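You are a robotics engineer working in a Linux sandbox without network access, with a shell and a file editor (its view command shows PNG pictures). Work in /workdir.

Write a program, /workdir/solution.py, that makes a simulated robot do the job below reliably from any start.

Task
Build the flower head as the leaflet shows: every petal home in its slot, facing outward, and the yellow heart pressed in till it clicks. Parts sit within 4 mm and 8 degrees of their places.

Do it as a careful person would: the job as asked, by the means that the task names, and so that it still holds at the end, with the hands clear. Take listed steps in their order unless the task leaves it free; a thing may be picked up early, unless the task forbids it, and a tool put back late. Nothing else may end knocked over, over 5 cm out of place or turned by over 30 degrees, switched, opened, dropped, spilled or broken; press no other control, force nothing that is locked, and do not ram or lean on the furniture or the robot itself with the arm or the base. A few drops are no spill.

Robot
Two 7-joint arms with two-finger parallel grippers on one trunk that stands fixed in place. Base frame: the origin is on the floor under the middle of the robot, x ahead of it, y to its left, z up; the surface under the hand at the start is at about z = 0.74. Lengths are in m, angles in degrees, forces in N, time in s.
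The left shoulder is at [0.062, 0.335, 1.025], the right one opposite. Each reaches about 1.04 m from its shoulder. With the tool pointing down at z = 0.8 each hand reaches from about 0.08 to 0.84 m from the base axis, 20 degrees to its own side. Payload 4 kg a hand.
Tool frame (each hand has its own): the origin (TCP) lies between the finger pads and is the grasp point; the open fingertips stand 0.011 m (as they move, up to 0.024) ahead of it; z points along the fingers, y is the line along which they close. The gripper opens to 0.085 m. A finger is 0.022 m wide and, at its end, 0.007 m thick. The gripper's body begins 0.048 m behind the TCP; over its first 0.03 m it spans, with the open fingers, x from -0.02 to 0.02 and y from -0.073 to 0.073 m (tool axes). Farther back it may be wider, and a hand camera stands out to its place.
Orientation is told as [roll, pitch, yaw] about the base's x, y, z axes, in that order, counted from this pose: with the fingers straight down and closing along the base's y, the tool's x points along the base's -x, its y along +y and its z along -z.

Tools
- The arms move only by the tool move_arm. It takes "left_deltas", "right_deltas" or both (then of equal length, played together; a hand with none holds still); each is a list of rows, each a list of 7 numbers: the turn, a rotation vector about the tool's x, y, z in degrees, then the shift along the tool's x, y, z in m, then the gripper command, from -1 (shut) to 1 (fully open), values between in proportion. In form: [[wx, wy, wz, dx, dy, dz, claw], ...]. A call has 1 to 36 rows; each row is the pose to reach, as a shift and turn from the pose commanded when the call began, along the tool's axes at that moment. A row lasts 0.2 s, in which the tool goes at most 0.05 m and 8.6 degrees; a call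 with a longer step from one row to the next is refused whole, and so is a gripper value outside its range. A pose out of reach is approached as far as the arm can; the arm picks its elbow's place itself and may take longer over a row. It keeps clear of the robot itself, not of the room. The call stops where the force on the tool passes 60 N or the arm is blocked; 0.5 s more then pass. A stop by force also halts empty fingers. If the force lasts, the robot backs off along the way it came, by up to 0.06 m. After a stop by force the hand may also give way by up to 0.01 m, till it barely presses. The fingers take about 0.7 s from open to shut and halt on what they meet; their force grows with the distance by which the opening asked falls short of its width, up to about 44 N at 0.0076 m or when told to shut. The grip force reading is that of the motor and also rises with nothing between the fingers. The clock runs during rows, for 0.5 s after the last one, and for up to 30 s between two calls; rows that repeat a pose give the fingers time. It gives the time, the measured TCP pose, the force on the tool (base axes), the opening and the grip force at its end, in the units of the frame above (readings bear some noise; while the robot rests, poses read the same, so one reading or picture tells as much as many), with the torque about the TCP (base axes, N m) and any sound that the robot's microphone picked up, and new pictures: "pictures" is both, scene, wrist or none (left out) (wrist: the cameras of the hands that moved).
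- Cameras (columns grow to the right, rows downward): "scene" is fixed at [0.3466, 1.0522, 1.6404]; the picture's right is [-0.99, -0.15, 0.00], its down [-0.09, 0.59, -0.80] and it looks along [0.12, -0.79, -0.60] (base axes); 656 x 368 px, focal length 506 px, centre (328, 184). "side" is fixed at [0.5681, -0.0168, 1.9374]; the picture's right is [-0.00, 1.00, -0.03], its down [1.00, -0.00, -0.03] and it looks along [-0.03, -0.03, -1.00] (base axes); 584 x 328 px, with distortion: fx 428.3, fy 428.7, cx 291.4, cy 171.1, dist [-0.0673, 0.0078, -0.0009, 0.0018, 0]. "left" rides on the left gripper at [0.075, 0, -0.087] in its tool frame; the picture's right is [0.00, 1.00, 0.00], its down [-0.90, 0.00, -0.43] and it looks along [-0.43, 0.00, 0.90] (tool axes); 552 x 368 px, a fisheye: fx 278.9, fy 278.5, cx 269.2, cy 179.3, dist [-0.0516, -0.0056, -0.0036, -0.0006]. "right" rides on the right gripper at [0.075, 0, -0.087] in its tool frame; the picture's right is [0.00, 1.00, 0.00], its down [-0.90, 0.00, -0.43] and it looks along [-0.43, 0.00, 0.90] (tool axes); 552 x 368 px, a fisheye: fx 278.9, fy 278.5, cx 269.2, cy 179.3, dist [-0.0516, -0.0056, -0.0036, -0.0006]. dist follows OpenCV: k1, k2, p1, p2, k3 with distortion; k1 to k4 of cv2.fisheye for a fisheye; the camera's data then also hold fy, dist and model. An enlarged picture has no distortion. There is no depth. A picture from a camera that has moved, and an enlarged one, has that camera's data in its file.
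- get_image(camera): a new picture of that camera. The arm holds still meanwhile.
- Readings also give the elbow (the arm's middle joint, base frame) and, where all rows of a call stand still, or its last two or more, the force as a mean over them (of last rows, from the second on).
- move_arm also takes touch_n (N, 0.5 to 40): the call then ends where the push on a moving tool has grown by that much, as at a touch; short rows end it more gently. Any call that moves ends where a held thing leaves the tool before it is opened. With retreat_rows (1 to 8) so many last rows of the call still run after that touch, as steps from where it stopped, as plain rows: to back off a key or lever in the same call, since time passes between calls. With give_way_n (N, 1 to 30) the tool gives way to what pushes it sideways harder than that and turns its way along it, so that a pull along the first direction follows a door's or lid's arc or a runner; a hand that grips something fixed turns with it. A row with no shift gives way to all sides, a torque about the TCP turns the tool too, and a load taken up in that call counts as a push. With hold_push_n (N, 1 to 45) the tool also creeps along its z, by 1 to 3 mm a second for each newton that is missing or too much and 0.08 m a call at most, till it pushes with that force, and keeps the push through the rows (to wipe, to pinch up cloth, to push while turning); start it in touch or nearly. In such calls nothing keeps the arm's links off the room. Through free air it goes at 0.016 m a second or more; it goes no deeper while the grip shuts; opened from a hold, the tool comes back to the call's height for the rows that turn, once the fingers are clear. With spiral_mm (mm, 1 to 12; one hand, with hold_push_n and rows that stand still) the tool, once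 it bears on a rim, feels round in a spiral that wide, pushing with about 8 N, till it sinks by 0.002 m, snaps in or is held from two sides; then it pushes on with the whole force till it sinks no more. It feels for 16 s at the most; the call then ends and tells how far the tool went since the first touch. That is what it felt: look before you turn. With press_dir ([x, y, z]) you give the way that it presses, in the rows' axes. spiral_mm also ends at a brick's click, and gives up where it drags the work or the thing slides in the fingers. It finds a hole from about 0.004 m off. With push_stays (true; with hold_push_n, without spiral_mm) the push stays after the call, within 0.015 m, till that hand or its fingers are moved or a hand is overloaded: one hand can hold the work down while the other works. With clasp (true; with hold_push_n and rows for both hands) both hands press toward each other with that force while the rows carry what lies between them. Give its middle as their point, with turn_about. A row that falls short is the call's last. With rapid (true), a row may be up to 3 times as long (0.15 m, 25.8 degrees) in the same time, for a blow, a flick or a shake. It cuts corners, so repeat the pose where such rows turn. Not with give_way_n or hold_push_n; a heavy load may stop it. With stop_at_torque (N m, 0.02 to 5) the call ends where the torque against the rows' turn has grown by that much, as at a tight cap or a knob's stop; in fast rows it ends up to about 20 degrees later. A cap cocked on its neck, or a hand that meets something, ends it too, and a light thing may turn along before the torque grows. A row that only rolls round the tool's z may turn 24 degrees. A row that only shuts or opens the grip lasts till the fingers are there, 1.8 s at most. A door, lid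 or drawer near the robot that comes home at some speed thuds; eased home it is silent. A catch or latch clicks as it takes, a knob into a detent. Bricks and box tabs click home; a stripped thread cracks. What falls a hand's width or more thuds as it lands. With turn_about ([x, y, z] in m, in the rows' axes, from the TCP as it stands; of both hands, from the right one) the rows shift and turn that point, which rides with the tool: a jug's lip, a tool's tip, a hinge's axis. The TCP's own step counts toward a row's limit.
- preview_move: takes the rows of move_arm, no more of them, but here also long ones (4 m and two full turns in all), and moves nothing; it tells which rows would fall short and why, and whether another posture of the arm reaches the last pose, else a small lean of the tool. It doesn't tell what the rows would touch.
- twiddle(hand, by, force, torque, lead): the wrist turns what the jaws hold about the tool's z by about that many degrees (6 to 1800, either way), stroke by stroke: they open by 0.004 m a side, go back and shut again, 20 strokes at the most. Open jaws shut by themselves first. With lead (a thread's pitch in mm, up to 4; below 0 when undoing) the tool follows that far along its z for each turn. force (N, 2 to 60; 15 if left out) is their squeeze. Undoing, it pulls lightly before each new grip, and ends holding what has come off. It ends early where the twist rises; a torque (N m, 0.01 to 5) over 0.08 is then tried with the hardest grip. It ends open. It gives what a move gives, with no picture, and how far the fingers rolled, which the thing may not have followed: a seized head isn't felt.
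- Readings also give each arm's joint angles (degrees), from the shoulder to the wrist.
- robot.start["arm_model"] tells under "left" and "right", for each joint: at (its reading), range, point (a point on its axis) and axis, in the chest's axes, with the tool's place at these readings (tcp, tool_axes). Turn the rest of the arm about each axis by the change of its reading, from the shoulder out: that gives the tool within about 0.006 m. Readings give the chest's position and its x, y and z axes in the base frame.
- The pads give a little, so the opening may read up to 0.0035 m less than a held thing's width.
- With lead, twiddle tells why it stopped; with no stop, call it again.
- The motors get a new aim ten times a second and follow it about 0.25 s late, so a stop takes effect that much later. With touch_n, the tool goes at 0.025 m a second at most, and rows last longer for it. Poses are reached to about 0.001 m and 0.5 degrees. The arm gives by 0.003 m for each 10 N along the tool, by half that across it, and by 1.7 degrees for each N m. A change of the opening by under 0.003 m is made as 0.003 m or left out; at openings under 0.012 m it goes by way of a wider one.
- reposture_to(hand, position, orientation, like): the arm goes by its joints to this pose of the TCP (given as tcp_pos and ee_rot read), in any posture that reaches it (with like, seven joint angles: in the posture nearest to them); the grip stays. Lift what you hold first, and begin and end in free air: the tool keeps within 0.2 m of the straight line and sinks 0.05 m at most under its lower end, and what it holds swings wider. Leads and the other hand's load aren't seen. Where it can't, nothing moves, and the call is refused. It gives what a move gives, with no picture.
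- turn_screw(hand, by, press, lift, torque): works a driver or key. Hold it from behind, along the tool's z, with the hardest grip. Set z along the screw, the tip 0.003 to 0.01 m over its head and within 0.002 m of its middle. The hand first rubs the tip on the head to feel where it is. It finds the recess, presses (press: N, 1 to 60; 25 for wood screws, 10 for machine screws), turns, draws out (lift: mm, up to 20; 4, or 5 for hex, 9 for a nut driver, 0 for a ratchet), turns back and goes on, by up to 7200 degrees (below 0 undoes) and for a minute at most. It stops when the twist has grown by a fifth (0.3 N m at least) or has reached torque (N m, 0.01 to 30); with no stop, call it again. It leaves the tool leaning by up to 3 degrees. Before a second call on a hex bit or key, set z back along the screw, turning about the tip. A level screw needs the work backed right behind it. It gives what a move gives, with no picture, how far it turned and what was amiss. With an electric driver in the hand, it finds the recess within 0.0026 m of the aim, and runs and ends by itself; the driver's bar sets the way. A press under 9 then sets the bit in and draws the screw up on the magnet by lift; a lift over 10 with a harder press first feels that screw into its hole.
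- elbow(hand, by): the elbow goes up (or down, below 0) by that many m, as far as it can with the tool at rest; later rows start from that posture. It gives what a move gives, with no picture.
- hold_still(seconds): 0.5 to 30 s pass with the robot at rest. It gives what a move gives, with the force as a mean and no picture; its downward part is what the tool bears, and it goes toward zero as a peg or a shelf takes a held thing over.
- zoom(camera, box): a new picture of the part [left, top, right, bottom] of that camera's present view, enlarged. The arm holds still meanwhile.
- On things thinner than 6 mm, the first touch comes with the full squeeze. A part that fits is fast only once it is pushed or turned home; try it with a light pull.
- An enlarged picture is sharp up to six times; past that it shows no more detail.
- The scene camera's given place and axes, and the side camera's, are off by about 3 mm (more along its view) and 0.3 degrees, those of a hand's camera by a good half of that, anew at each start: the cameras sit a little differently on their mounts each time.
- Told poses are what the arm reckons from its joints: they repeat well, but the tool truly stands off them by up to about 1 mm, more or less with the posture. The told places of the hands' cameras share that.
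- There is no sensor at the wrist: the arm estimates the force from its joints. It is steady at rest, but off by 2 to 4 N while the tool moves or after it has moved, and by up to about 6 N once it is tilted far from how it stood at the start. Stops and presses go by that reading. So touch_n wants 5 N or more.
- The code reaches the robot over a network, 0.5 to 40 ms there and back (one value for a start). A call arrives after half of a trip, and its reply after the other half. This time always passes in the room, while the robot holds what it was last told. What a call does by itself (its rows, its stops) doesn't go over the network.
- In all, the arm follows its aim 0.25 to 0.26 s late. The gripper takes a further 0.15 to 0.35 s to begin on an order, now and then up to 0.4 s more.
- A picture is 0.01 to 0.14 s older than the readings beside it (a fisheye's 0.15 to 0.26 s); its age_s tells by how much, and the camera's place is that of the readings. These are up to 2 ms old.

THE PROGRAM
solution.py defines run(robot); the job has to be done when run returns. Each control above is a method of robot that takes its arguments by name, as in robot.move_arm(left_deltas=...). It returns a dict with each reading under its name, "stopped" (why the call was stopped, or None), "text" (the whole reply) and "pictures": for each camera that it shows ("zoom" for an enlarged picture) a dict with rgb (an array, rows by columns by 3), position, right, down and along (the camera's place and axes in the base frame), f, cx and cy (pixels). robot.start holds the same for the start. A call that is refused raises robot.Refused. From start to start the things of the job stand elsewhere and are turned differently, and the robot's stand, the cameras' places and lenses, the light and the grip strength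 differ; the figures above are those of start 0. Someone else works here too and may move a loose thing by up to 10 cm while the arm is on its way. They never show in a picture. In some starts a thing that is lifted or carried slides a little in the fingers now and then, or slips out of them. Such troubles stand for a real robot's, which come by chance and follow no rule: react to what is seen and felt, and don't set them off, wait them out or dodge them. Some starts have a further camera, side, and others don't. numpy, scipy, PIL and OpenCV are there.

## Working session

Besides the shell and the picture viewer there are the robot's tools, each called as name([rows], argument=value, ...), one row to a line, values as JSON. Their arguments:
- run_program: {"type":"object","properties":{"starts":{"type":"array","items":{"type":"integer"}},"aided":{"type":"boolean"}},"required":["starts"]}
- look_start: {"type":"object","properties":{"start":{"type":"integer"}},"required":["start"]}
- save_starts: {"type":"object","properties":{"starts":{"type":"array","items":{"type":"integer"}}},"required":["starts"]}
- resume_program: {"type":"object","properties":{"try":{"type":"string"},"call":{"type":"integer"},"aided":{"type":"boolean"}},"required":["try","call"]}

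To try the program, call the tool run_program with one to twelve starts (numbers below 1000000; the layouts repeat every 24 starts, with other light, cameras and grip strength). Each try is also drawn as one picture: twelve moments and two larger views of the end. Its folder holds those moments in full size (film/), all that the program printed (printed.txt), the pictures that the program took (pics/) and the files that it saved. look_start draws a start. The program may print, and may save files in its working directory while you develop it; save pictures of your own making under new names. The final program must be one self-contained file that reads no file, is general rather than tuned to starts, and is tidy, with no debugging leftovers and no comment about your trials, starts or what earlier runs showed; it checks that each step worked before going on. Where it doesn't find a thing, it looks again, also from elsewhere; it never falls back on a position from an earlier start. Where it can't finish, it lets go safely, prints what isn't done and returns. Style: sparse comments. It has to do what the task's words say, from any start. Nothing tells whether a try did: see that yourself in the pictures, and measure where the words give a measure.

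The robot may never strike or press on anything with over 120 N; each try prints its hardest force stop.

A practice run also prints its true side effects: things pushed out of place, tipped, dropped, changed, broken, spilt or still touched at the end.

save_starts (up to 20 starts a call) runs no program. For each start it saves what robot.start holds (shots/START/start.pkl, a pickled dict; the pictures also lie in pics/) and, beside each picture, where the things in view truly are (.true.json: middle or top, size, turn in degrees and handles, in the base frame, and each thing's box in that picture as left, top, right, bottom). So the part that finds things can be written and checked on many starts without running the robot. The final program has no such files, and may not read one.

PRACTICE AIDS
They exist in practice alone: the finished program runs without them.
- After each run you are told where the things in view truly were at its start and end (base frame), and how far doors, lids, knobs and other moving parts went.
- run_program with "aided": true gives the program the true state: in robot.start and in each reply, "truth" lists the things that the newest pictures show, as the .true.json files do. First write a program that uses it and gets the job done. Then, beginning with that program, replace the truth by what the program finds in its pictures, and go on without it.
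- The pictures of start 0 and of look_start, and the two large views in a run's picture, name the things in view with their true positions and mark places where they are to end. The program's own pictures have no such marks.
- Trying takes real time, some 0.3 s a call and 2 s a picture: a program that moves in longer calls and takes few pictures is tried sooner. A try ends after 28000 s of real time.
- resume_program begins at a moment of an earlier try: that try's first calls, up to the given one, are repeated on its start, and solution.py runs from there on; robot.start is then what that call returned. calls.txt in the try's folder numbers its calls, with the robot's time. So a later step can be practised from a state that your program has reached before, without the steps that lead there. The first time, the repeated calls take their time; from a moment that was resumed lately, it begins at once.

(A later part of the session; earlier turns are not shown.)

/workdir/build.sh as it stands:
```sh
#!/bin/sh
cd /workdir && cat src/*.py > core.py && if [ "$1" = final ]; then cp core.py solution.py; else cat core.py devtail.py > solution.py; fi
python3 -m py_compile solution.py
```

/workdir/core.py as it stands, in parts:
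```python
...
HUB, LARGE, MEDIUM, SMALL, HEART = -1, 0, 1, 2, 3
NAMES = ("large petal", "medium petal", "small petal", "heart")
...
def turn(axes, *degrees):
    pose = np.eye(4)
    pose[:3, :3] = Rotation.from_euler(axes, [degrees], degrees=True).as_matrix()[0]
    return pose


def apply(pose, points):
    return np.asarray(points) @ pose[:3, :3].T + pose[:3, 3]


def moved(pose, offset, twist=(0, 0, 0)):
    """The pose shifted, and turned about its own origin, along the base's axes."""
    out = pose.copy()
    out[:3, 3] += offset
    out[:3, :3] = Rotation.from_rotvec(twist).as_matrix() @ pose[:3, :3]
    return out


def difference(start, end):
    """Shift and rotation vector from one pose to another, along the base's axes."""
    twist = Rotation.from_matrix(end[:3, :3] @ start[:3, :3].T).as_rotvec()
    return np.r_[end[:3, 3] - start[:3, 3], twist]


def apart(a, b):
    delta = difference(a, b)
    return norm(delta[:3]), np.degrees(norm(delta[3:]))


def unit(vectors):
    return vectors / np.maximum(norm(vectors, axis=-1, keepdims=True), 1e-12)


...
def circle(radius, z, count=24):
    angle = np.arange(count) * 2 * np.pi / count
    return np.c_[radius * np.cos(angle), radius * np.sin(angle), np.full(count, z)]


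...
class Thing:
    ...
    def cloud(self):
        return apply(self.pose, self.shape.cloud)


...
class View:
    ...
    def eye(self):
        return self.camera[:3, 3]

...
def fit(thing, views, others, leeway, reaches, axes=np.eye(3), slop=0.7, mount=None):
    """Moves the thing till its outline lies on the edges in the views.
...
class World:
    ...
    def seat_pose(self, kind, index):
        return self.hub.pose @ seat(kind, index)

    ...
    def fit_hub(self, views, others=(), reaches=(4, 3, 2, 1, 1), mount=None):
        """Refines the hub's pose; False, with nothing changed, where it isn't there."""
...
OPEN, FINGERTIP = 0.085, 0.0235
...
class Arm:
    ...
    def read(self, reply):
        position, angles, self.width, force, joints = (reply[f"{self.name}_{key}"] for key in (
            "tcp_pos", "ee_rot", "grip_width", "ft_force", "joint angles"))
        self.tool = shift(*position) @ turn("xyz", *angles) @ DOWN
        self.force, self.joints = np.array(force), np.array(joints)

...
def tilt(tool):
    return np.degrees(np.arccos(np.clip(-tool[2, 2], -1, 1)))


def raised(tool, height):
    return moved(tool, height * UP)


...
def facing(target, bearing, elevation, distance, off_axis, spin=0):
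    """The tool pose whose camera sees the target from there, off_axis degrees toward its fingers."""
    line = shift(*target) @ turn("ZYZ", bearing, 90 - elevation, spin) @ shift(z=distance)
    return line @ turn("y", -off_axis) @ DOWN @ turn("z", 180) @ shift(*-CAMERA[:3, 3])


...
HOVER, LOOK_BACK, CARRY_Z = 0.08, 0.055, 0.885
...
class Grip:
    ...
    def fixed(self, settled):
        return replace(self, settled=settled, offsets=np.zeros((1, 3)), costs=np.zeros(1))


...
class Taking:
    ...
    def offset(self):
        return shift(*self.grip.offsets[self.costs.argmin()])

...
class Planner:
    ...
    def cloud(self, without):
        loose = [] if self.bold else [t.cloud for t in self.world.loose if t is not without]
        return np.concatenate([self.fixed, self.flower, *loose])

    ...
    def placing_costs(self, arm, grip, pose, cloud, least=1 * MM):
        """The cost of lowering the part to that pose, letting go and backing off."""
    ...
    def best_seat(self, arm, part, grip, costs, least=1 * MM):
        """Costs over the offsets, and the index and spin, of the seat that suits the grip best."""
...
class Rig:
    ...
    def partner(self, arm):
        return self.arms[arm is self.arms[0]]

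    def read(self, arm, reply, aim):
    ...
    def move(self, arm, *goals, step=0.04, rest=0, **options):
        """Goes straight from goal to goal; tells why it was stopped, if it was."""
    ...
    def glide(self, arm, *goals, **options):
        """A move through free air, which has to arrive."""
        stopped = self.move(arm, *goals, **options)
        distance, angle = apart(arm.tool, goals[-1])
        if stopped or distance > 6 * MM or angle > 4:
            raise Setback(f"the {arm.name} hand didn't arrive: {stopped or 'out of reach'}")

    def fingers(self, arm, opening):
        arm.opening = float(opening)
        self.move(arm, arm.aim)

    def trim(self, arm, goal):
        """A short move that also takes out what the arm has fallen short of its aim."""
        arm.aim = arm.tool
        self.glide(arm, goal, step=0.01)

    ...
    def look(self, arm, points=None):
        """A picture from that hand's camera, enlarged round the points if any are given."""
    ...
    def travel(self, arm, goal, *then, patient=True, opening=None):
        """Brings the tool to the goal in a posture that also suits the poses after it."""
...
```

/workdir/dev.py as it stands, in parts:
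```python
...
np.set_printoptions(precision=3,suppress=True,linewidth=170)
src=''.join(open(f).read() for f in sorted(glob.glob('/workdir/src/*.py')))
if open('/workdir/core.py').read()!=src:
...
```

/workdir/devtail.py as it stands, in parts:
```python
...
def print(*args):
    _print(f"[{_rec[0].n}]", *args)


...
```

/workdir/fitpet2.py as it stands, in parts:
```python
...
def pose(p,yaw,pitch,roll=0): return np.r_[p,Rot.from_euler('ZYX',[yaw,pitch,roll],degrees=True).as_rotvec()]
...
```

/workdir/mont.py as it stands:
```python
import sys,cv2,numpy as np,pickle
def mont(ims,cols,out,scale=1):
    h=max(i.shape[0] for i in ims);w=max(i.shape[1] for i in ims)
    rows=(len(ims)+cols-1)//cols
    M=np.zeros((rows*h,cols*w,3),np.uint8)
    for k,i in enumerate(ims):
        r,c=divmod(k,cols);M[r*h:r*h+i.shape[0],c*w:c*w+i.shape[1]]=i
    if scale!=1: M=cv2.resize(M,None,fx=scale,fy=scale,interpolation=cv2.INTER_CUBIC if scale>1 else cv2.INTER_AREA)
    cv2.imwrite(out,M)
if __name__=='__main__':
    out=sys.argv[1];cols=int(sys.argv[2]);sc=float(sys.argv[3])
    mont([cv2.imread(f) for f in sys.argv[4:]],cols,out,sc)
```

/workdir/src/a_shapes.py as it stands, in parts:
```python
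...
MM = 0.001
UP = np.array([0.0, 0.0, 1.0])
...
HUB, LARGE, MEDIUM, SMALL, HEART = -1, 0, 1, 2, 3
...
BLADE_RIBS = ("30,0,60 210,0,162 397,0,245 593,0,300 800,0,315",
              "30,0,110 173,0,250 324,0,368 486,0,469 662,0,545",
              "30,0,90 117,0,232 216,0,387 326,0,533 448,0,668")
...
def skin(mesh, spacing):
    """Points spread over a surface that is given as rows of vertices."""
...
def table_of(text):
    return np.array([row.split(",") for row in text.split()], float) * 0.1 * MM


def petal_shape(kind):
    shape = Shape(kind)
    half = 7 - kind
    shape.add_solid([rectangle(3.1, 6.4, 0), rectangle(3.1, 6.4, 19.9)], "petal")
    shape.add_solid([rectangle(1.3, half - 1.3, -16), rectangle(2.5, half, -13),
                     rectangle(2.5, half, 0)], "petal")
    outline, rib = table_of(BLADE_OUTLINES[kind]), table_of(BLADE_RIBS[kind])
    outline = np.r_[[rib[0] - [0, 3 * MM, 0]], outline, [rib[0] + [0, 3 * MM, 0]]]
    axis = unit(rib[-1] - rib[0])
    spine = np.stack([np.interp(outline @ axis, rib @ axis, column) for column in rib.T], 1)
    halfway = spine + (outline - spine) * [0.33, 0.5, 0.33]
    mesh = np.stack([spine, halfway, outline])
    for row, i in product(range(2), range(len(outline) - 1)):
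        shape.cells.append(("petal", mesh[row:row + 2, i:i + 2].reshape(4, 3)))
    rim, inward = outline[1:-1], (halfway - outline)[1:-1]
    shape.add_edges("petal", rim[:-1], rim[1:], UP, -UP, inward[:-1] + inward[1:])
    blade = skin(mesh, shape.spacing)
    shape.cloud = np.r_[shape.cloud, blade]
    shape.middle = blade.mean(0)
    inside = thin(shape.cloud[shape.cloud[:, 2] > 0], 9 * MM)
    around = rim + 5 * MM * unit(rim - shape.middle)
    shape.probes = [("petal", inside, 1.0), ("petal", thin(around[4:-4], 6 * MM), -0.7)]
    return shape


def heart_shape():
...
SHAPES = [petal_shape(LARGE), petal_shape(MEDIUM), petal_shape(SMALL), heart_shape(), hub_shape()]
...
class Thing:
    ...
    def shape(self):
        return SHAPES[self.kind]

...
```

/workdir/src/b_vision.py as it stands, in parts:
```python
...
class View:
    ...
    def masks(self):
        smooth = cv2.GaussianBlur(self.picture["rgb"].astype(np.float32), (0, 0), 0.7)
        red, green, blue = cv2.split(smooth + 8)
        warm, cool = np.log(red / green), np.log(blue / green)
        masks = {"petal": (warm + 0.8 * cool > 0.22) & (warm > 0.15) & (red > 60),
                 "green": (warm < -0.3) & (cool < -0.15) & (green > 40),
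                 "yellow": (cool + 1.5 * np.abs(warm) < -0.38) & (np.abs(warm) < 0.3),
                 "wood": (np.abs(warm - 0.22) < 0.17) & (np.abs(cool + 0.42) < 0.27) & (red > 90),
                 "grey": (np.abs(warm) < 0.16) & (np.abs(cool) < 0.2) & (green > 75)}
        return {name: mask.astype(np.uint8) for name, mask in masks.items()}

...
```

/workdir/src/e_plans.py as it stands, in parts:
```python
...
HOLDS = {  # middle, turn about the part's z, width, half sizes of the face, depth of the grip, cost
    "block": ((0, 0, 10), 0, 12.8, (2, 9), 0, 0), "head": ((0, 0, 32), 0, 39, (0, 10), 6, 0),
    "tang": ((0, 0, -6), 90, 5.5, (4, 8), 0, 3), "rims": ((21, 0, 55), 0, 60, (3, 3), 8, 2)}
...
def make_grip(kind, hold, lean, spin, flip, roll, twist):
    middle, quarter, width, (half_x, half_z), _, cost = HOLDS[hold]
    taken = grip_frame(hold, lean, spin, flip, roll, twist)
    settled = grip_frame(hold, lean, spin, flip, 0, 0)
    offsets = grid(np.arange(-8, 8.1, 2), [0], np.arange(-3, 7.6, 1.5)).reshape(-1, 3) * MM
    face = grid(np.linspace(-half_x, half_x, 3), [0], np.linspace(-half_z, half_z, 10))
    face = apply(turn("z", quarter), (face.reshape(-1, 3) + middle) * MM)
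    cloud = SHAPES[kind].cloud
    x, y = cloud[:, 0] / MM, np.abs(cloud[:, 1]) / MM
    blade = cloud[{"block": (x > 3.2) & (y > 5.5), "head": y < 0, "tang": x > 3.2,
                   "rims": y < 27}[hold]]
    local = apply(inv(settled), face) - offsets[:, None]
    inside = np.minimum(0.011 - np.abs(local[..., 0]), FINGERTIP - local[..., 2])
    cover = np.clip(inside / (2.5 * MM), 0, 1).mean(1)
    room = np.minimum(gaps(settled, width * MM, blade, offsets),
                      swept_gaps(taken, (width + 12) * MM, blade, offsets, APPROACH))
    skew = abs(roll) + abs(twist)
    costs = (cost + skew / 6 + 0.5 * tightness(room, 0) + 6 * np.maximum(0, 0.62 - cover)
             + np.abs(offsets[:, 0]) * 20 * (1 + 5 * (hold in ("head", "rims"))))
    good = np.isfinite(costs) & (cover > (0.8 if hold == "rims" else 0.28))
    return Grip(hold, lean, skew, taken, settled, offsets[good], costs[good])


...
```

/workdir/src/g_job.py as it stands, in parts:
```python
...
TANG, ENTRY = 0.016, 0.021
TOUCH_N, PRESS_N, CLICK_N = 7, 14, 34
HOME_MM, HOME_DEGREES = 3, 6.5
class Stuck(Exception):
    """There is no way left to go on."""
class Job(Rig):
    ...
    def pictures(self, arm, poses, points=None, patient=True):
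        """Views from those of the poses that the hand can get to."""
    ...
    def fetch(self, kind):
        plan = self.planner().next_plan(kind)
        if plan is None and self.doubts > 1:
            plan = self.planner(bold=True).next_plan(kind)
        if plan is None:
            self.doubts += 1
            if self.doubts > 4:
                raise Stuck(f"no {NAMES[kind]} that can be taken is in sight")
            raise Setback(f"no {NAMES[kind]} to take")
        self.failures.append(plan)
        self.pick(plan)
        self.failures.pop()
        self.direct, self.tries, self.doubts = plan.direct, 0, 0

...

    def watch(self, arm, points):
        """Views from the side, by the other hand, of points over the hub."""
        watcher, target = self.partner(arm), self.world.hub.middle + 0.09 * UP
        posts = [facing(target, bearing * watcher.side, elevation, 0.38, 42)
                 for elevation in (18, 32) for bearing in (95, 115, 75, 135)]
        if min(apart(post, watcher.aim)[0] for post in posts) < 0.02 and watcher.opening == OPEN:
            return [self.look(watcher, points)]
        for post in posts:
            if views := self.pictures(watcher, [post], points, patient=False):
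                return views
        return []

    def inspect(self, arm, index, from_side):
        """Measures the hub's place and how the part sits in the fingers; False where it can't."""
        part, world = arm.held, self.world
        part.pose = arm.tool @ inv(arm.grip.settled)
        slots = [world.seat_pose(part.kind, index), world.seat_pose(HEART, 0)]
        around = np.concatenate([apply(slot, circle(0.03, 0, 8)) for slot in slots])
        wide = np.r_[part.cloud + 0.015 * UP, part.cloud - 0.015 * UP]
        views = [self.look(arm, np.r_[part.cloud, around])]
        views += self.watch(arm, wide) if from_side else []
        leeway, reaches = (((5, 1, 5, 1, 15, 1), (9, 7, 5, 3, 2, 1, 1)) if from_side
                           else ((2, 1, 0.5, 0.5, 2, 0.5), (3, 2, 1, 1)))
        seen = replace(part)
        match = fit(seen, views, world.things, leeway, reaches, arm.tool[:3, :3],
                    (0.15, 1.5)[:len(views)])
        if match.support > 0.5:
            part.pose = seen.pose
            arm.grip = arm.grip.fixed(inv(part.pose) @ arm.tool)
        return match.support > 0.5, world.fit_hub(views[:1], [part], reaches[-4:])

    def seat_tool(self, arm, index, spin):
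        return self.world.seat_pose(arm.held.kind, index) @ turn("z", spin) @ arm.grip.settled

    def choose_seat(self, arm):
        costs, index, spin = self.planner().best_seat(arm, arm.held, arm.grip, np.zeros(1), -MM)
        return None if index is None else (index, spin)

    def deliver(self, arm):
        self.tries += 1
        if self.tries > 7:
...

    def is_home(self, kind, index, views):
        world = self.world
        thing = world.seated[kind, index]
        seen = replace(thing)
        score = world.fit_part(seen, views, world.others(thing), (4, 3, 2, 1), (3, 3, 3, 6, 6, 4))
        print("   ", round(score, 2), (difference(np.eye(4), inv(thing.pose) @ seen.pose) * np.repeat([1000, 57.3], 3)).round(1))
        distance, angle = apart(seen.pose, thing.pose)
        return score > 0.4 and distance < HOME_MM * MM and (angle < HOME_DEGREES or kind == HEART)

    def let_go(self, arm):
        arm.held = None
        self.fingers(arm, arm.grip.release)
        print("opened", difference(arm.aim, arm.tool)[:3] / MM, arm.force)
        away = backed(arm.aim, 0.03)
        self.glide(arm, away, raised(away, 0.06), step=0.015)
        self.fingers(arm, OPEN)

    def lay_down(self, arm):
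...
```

View /workdir/v/a.png

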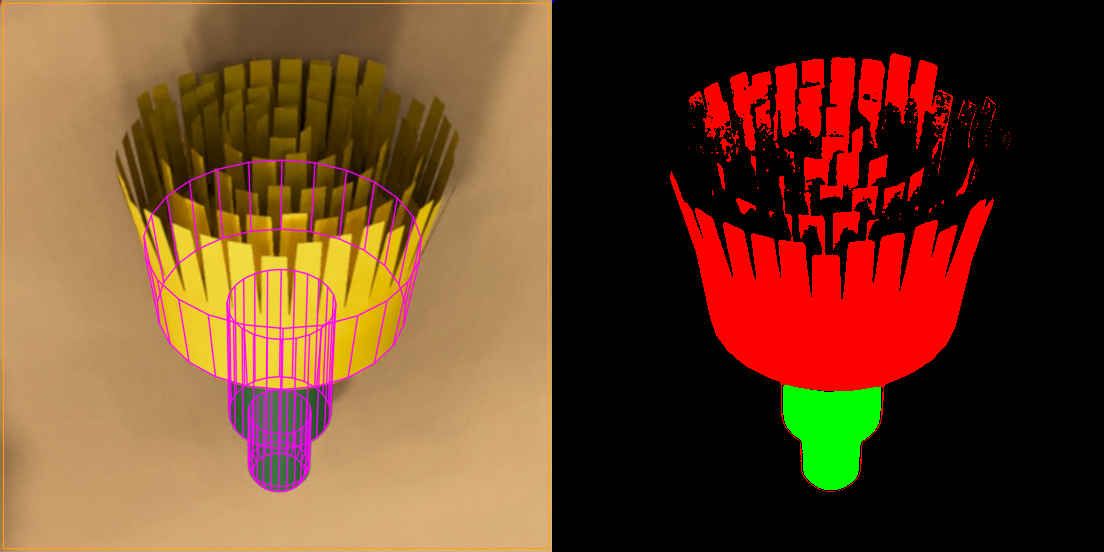

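```bash
cd /workdir && python3 - <<'EOF'
def sub(p,*pairs):
    p='/workdir/src/'+p;s=open(p).read()
    for a,b in pairs:
        assert s.count(a)==1,(p,a,s.count(a));s=s.replace(a,b)
    open(p,'w').write(s)
sub('b_vision.py',('''"yellow": (cool + 1.5 * np.abs(warm) < -0.38) & (np.abs(warm) < 0.3),''',
 '''"yellow": (cool + 1.5 * np.abs(warm) < -0.38) & (np.abs(warm) < 0.3)
                 | (cool < -1.5) & (np.abs(warm) < 0.55),'''))
sub('a_shapes.py',('''    shape.middle = blade.mean(0)
''','''    shape.middle = blade.mean(0)
    root = rib[0] + (rib[1] - rib[0]) * 1.5 * MM / (rib[1, 0] - rib[0, 0]) + [0, 6.4 * MM, 0]
    flare = outline[outline[:, 1] > 0][-8 + kind // 2]
    ends = np.array([flare, [*flare[:2], rib[1, 2]]])
    neck = skin(np.array([[root, root + 2 * MM * UP], ends[::-1]]), MM)
    shape.neck = np.r_[neck, neck * [1, -1, 1]]  # pads that shut on this wedge squeeze the petal out
'''))
sub('e_plans.py',('''"head": ((0, 0, 32), 0, 39, (0, 10), 6, 0),''','''"head": ((0, 0, 32), 0, 42, (0, 10), 6, 0),'''),
('np.arange(-8, 8.1, 2)','np.arange(-9, 9.1, 1.5)'),
('''    cloud = SHAPES[kind].cloud
''','''    cloud = SHAPES[kind].cloud if kind == HEART else np.r_[SHAPES[kind].cloud, SHAPES[kind].neck]
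'''))
open('/workdir/edit.py','w').write('''def sub(p,*pairs):
    p='/workdir/src/'+p;s=open(p).read()
    for a,b in pairs:
        assert s.count(a)==1,(p,a,s.count(a));s=s.replace(a,b)
    open(p,'w').write(s)
def between(p,a,b,new):
    p='/workdir/src/'+p;s=open(p).read()
    assert s.count(a)==1,(a,s.count(a));i=s.index(a);j=s.index(b,i) if b else len(s)
    open(p,'w').write(s[:i]+new+s[j:])
''')
EOF
python3 - <<'EOF'
from dev import *
for k in range(3):
    n=SHAPES[k].neck;print(k,n[n[:,1]>0].min(0)*1000,n.max(0)*1000, table_of(BLADE_RIBS[k])[1]*1000)
    for lean in range(-10,51,10):
        g=make_grip(k,'block',lean,0,0,0,0)
        print('  ',lean,len(g.offsets),[(g.offsets[i][[0,2]]*1000,round(float(g.costs[i]),2)) for i in np.argsort(g.costs)[:3]])
EOF
```

```text
0 [4.5  6.4  6.85] [25.5 29.3 24.8] [21.   0.  16.2]
   -10 24 [(array([7.5, 6. ]), 0.58), (array([7.5, 7.5]), 0.58), (array([7.5, 4.5]), 0.6)]
   0 20 [(array([7.5, 6. ]), 0.65), (array([7.5, 7.5]), 0.65), (array([7.5, 4.5]), 0.89)]
   10 21 [(array([7.5, 7.5]), 0.93), (array([7.5, 6. ]), 1.08), (array([9. , 7.5]), 1.21)]
   20 21 [(array([7.5, 7.5]), 1.13), (array([7.5, 6. ]), 1.58), (array([9. , 7.5]), 1.67)]
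   30 29 [(array([1.5, 0. ]), 1.46), (array([0. , 1.5]), 1.52), (array([3., 0.]), 1.55)]
   40 33 [(array([0. , 1.5]), 0.97), (array([-1.5,  1.5]), 1.0), (array([1.5, 1.5]), 1.03)]
   50 38 [(array([0., 3.]), 0.8), (array([0. , 1.5]), 0.82), (array([1.5, 3. ]), 0.83)]
1 [ 4.5    6.4   12.469] [18.3 26.7 35.5] [17.3  0.  25. ]
   -10 15 [(array([9. , 7.5]), 0.79), (array([7.5, 6. ]), 0.96), (array([7.5, 7.5]), 0.96)]
   0 12 [(array([7.5, 7.5]), 0.65), (array([7.5, 6. ]), 0.65), (array([7.5, 4.5]), 0.89)]
   10 17 [(array([7.5, 7.5]), 0.52), (array([7.5, 6. ]), 0.67), (array([9. , 7.5]), 1.04)]
   20 14 [(array([7.5, 7.5]), 0.45), (array([7.5, 6. ]), 0.89), (array([6. , 7.5]), 1.06)]
   30 12 [(array([7.5, 7.5]), 0.63), (array([6. , 7.5]), 1.03), (array([6., 6.]), 1.03)]
   40 11 [(array([7.5, 7.5]), 0.7), (array([6. , 7.5]), 1.08), (array([9. , 7.5]), 1.14)]
   50 17 [(array([7.5, 7.5]), 0.71), (array([9. , 7.5]), 0.98), (array([6. , 7.5]), 1.1)]
2 [ 4.5    6.4   11.448] [12.  20.7 36.4] [11.7  0.  23.2]
   -10 2 [(array([ 9. , -1.5]), 3.1), (array([ 7.5, -3. ]), 3.16)]
   0 12 [(array([7.5, 7.5]), 0.65), (array([7.5, 6. ]), 0.65), (array([7.5, 4.5]), 0.89)]
   10 17 [(array([7.5, 7.5]), 0.58), (array([7.5, 6. ]), 0.74), (array([9. , 7.5]), 1.06)]
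   20 14 [(array([7.5, 7.5]), 0.56), (array([7.5, 6. ]), 1.01), (array([6. , 7.5]), 1.1)]
   30 12 [(array([7.5, 7.5]), 0.81), (array([6. , 7.5]), 1.1), (array([6., 6.]), 1.1)]
   40 6 [(array([7.5, 7.5]), 0.94), (array([9. , 7.5]), 1.22), (array([7.5, 6. ]), 1.5)]
   50 7 [(array([7.5, 7.5]), 1.03), (array([9. , 7.5]), 1.11), (array([7.5, 6. ]), 1.52)]
```

```bash
cd /workdir && python3 - <<'EOF'
from edit import *
between('g_job.py','    def watch(self, arm, points):','    def is_home(','''    def watch(self, arm, points):
        """A view from the side, by the other hand, of what this one holds over the hub."""
        watcher, part = self.partner(arm), arm.held
        target, outward = self.world.hub.middle + 0.06 * UP, part.pose[:3, 0] * (part.kind < HEART)
        posts = [facing(target, bearing * watcher.side, elevation, 0.38, 42)
                 for elevation in (26 + 5 * min(part.kind, SMALL), 22) for bearing in (100, 135, 70)]
        posts.sort(key=lambda post: (unit((target - post[:3, 3]) * [1, 1, 0]) @ outward > 0.87,
                                     apart(post, watcher.aim)[0] > 0.02))
        for post in posts:
            if apart(post, watcher.aim)[0] < 0.02 and watcher.opening == OPEN:
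                return self.look(watcher, points)
            for view in self.pictures(watcher, [post], points, patient=False):
                return view
        return None

    def register(self, view, part):
        """Brings the other hand's view in line with the hub; tells how far it may be off (mm)."""
        hub = replace(self.world.hub)
        match = fit(hub, [view], [*self.world.seated.values(), part], (2, 2, 2, 0.05, 0.05, 0.3),
                    (3, 2, 1, 1), slop=0.01)
        if match.support < 0.6 or match.count < 25:
            return 1.5
        view.told = moved(view.told, self.world.hub.pose[:3, 3] - hub.pose[:3, 3])
        return 0.4

    def look_down(self, arm, index):
        """A view of the held part and the hub under it, whose place it corrects."""
        part, world = arm.held, self.world
        part.pose = arm.tool @ inv(arm.grip.settled)
        around = [apply(world.seat_pose(*slot), circle(0.035, 0, 8))
                  for slot in ((part.kind, index), (HEART, 0))]
        view = self.look(arm, np.concatenate([part.cloud, *around]))
        return view, world.fit_hub([view], [part])

    def inspect(self, arm, index):
        """Measures the hub's place and how the part sits in the fingers."""
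        part, (own, hub_seen) = arm.held, self.look_down(arm, index)
        if not hub_seen:
            self.find_hub_again(arm)
        side = self.watch(arm, np.r_[part.cloud + 0.015 * UP, self.world.hub.middle + circle(0.06, 0)])
        views, slop = ([own, side], (0.3, self.register(side, part))) if side else ([own], 0.3)
        seen = replace(part)
        match = fit(seen, views, self.world.things, (5, 1, 5, 1, 15, 1), (9, 7, 5, 3, 2, 1, 1),
                    arm.tool[:3, :3], slop)
        print("hover", hub_seen, slop, round(match.support, 2), match.count, (difference(np.eye(4), inv(part.pose) @ seen.pose) * np.repeat([1000, 57.3], 3)).round(1))
        if match.support > 0.5:
            arm.grip = arm.grip.fixed(inv(seen.pose) @ arm.tool)

    def find_hub_again(self, arm):
        pass

    def has_slid(self, arm, index):
        """Whether the part has shifted in the fingers since it was measured."""
        view, _ = self.look_down(arm, index)
        seen = replace(arm.held, sunk=True)
        match = fit(seen, [view], [], (3, 1, 3, 1, 3, 1), (4, 2, 1), arm.tool[:3, :3], 0.3)
        slide = norm(seen.cloud - arm.held.cloud, axis=1).max()
        print("near", _, round(match.support, 2), match.count, round(slide / MM, 1))
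        return match.support < 0.2 or slide > 2 * MM

    def seat_tool(self, arm, index, spin):
        return self.world.seat_pose(arm.held.kind, index) @ turn("z", spin) @ arm.grip.settled

    def choose_seat(self, arm):
        _, index, spin = self.planner().best_seat(arm, arm.held, arm.grip, np.zeros(1), -MM)
        return None if index is None else (index, spin)

    def deliver(self, arm):
        self.tries += 1
        if self.tries > 8:
            raise Stuck(f"the {NAMES[arm.held.kind]} can't be put anywhere")
        choice = self.direct and self.tries < 6 and self.choose_seat(arm)
        if not choice:
            return self.lay_down(arm)
        tool = self.seat_tool(arm, *choice)
        self.travel(arm, raised(tool, HOVER), tool)
        self.inspect(arm, choice[0])
        tool, planner = self.seat_tool(arm, *choice), self.planner()
        if planner.placing_costs(arm, arm.grip, tool @ inv(arm.grip.settled), planner.cloud(None),
                                 -MM)[0] == np.inf:
            return None
        self.glide(arm, raised(tool, HOVER - 0.01), raised(tool, ENTRY), step=0.02, rest=1)
        if (self.has_slid(arm, choice[0]) and self.tries < 3) or not self.insert(arm, *choice):
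            return self.glide(arm, raised(arm.aim, HOVER - ENTRY), step=0.015)
        kind, index = arm.held.kind, choice[0]
        self.world.seated[kind, index] = Thing(kind, self.world.seat_pose(kind, index), True)
        self.let_go(arm)
        print("home", self.is_home(kind, index, [self.look(arm, self.world.seated[kind, index].cloud)]))

    def insert(self, arm, index, spin):
        """Feels the tang into its slot and pushes it home; False where it doesn't go."""
        tool = self.seat_tool(arm, index, spin)
        self.trim(arm, raised(tool, ENTRY - 0.002))
        self.move(arm, raised(tool, 0.005), step=0.002, touch_n=TOUCH_N)
        print("in", difference(tool, arm.tool)[:3] / MM, arm.force)
        if arm.tool[2, 3] - tool[2, 3] > 0.011 and self.tries > 2:
            self.move(arm, arm.aim, rest=2, hold_push_n=9, spiral_mm=3,
                      press_dir=(-tool[2, :3]).tolist())
            print("spiral", difference(tool, arm.tool)[:3] / MM, arm.force, self.reply["stopped"])
        if arm.tool[2, 3] - tool[2, 3] < 0.011:
            force = CLICK_N if arm.held.kind == HEART else PRESS_N
            self.move(arm, raised(arm.aim, -0.012 - force * 0.8 * MM), step=0.002, touch_n=force)
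        print("press", difference(tool, arm.tool)[:3] / MM, arm.force, self.reply["text"].split("chest axes")[1][60:])
        return abs(arm.tool[2, 3] - tool[2, 3]) < 0.0035

''')
sub('g_job.py',('''        print("opened", difference(arm.aim, arm.tool)[:3] / MM, arm.force)
''',''),('TOUCH_N, PRESS_N, CLICK_N = 7, 14, 34','TOUCH_N, PRESS_N, CLICK_N = 7, 14, 32'),
('''        self.failures.append(plan)
''','''        print("PICK", plan.arm.name, NAMES[plan.part.kind], plan.part.sunk, plan.grip.hold, plan.grip.lean, plan.grip.skew, round(tilt(plan.tool)), plan.offset[:3, 3] / MM, round(plan.cost, 1), plan.direct)
        self.failures.append(plan)
'''))
EOF
./build.sh
```

```text
(no output)
```

run_program(starts=[0], aided=true)

```text
start 0: the program ran to its end; ended at 1744 s after 1084 calls; force stops 0; side effects: head small is still touched; picture: runs/011_start0/film.png
truly, at the start (base frame, m): flower hub middle [0.575, -0.05, 0.792], turned -90.0 degrees; large flower petal middle [0.441, 0.33, 0.774], turned -90.0 degrees; large flower petal middle [0.554, 0.33, 0.774], turned -90.0 degrees; large flower petal middle [0.723, 0.351, 0.749], turned -87.0 degrees; large flower petal middle [0.441, 0.236, 0.774], turned -90.0 degrees; large flower petal middle [0.554, 0.236, 0.774], turned -90.0 degrees; large flower petal middle [0.667, 0.236, 0.774], turned -90.0 degrees; large flower petal middle [0.668, 0.142, 0.774], turned -90.0 degrees; medium flower petal middle [0.58, -0.261, 0.783], turned -90.0 degrees; medium flower petal middle [0.58, -0.35, 0.783], turned -90.0 degrees; medium flower petal middle [0.58, -0.439, 0.783], turned -90.0 degrees; medium flower petal middle [0.68, -0.261, 0.783], turned -90.0 degrees; medium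 flower petal middle [0.68, -0.35, 0.783], turned -90.0 degrees; medium flower petal middle [0.68, -0.439, 0.783], turned -90.0 degrees; small flower petal middle [0.404, -0.045, 0.749], turned -163.0 degrees; small flower petal middle [0.493, -0.343, 0.79], turned -90.0 degrees
truly, at the end (base frame, m): flower hub middle [0.575, -0.052, 0.792], turned -90.0 degrees; large flower petal middle [0.478, -0.052, 0.833], turned 180.0 degrees; large flower petal middle [0.662, -0.01, 0.833], turned 26.0 degrees; large flower petal middle [0.596, 0.042, 0.833], turned 77.0 degrees; large flower petal middle [0.514, 0.024, 0.833], turned 128.0 degrees; large flower petal middle [0.514, -0.128, 0.833], turned -129.0 degrees; large flower petal middle [0.596, -0.147, 0.833], turned -77.0 degrees; large flower petal middle [0.662, -0.094, 0.833], turned -26.0 degrees; medium flower petal middle [0.574, -0.126, 0.849], turned -90.0 degrees; medium flower petal middle [0.511, -0.089, 0.849], turned -150.0 degrees; medium flower petal middle [0.638, -0.089, 0.849], turned -30.0 degrees; medium flower petal middle [0.511, -0.015, 0.849], turned 150.0 degrees; medium flower petal middle [0.575, 0.021, 0.849], turned 90.0 degrees; medium flower petal middle [0.638, -0.015, 0.849], turned 30.0 degrees; small flower petal middle [0.56, -0.096, 0.861], turned -108.0 degrees; small flower petal middle [0.612, -0.08, 0.861], turned -36.0 degrees
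  0.8  6.1  0.5]
[872] near True 0.0 7 0.0
[877] hover True (0.3, 0.4) 0.44 80 [ 0.3 -1.2 -1.9 -0.4 -0.9  0.6]
[879] near True 0.08 7 0.6
[881] in [ 0.8 -0.3  6. ] [ 3.3 -0.2  3.6]
[882] press [ 0.6 -0.1  0.6] [1.1 0.4 3.1] d in row 9 (left hand): the force on the tool changed by as much as was asked; the commanded pose now lies on the row's line, as far along as the tool got
[886]     1.0 [-0.9  1.3  0.8 -0.1  3.   1.5]
[886] home True
[886] PICK right small petal False block 20 4 48 [6. 0. 0.] 5.8 True
[905] hover True (0.3, 0.4) 0.85 59 [ 1.8 -0.2 -0.1 -1.5 -0.4 -0. ]
[907] near True 0.0 6 0.0
[912] hover True (0.3, 0.4) 0.89 63 [-0.1 -0.6  0.1 -0.   0.  -0. ]
[914] near True 0.08 7 1.2
[919] hover True (0.3, 0.4) 0.92 60 [-0.3  0.6  0.2  0.1  0.1  0.1]
[921] near True 0.08 7 1.3
[923] in [ 0.1 -0.   5.1] [-2.   0.2  0.8]
[924] press [ 0.1  0.1 -0.1] [-2.7  0.7  0.7] d in row 9 (right hand): the force on the tool changed by as much as was asked; the commanded pose now lies on the row's line, as far along as the tool got
[928]     0.97 [-1.3 -0.3  1.  -0.1  2.6  0.2]
[928] home True
[928] PICK left small petal False block 45 0 23 [7.5 0.  7.5] 6.4 False
[957] laid [ 1.6 -0.4 -0.8  0.2 -2.4  0.3]
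[957] PICK right small petal False block 10 0 52 [6.  0.  4.5] 4.1 True
[976] hover True (0.3, 0.4) 0.99 67 [ 0.6  0.   1.2  0.1 -0.5  0.3]
[978] near True 0.0 6 0.0
[983] hover True (0.3, 0.4) 0.97 67 [ 0.5 -0.  -0.3  0.1 -0.1  0.2]
[985] near True 0.0 6 0.0
[990] hover True (0.3, 0.4) 0.97 67 [-0.4  0.1  0.1  0.   0.1  0. ]
[992] near True 0.0 6 0.0
[994] in [-0.  -0.4  7.6] [-1.9  0.4  5.1]
[995] press [ 0.2 -0.3 -0.5] [-0.3  0.1  1.7] d in row 10 (right hand): the force on the tool changed by as much as was asked; the commanded pose now lies on the row's line, as far along as the tool got
[999]     0.98 [0.3 0.6 0.8 0.3 3.8 0.6]
[999] home True
[999] PICK right small petal False rims 60 0 7 [ 0.  0. -3.] 6.4 False
[1009] Setback: the small petal wasn't gripped.
[1051] PICK right small petal False block 10 8 52 [7.5 0.  3. ] 6.8 True
[1066] Setback: no way for the right hand.
[1070] Setback: no way for the right hand.
[1074] Setback: no way for the right hand.
[1078] Setback: no way for the right hand.
[1082] Setback: no way for the right hand.
[1082] Setback: no way for the right hand.
[1082] Setback: no way for the right hand.
[1082] Setback: no way for the right hand.
[1082] Not finished: the small petal can't be put anywhere.
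cpu 208 calls 1084 refused 79
```

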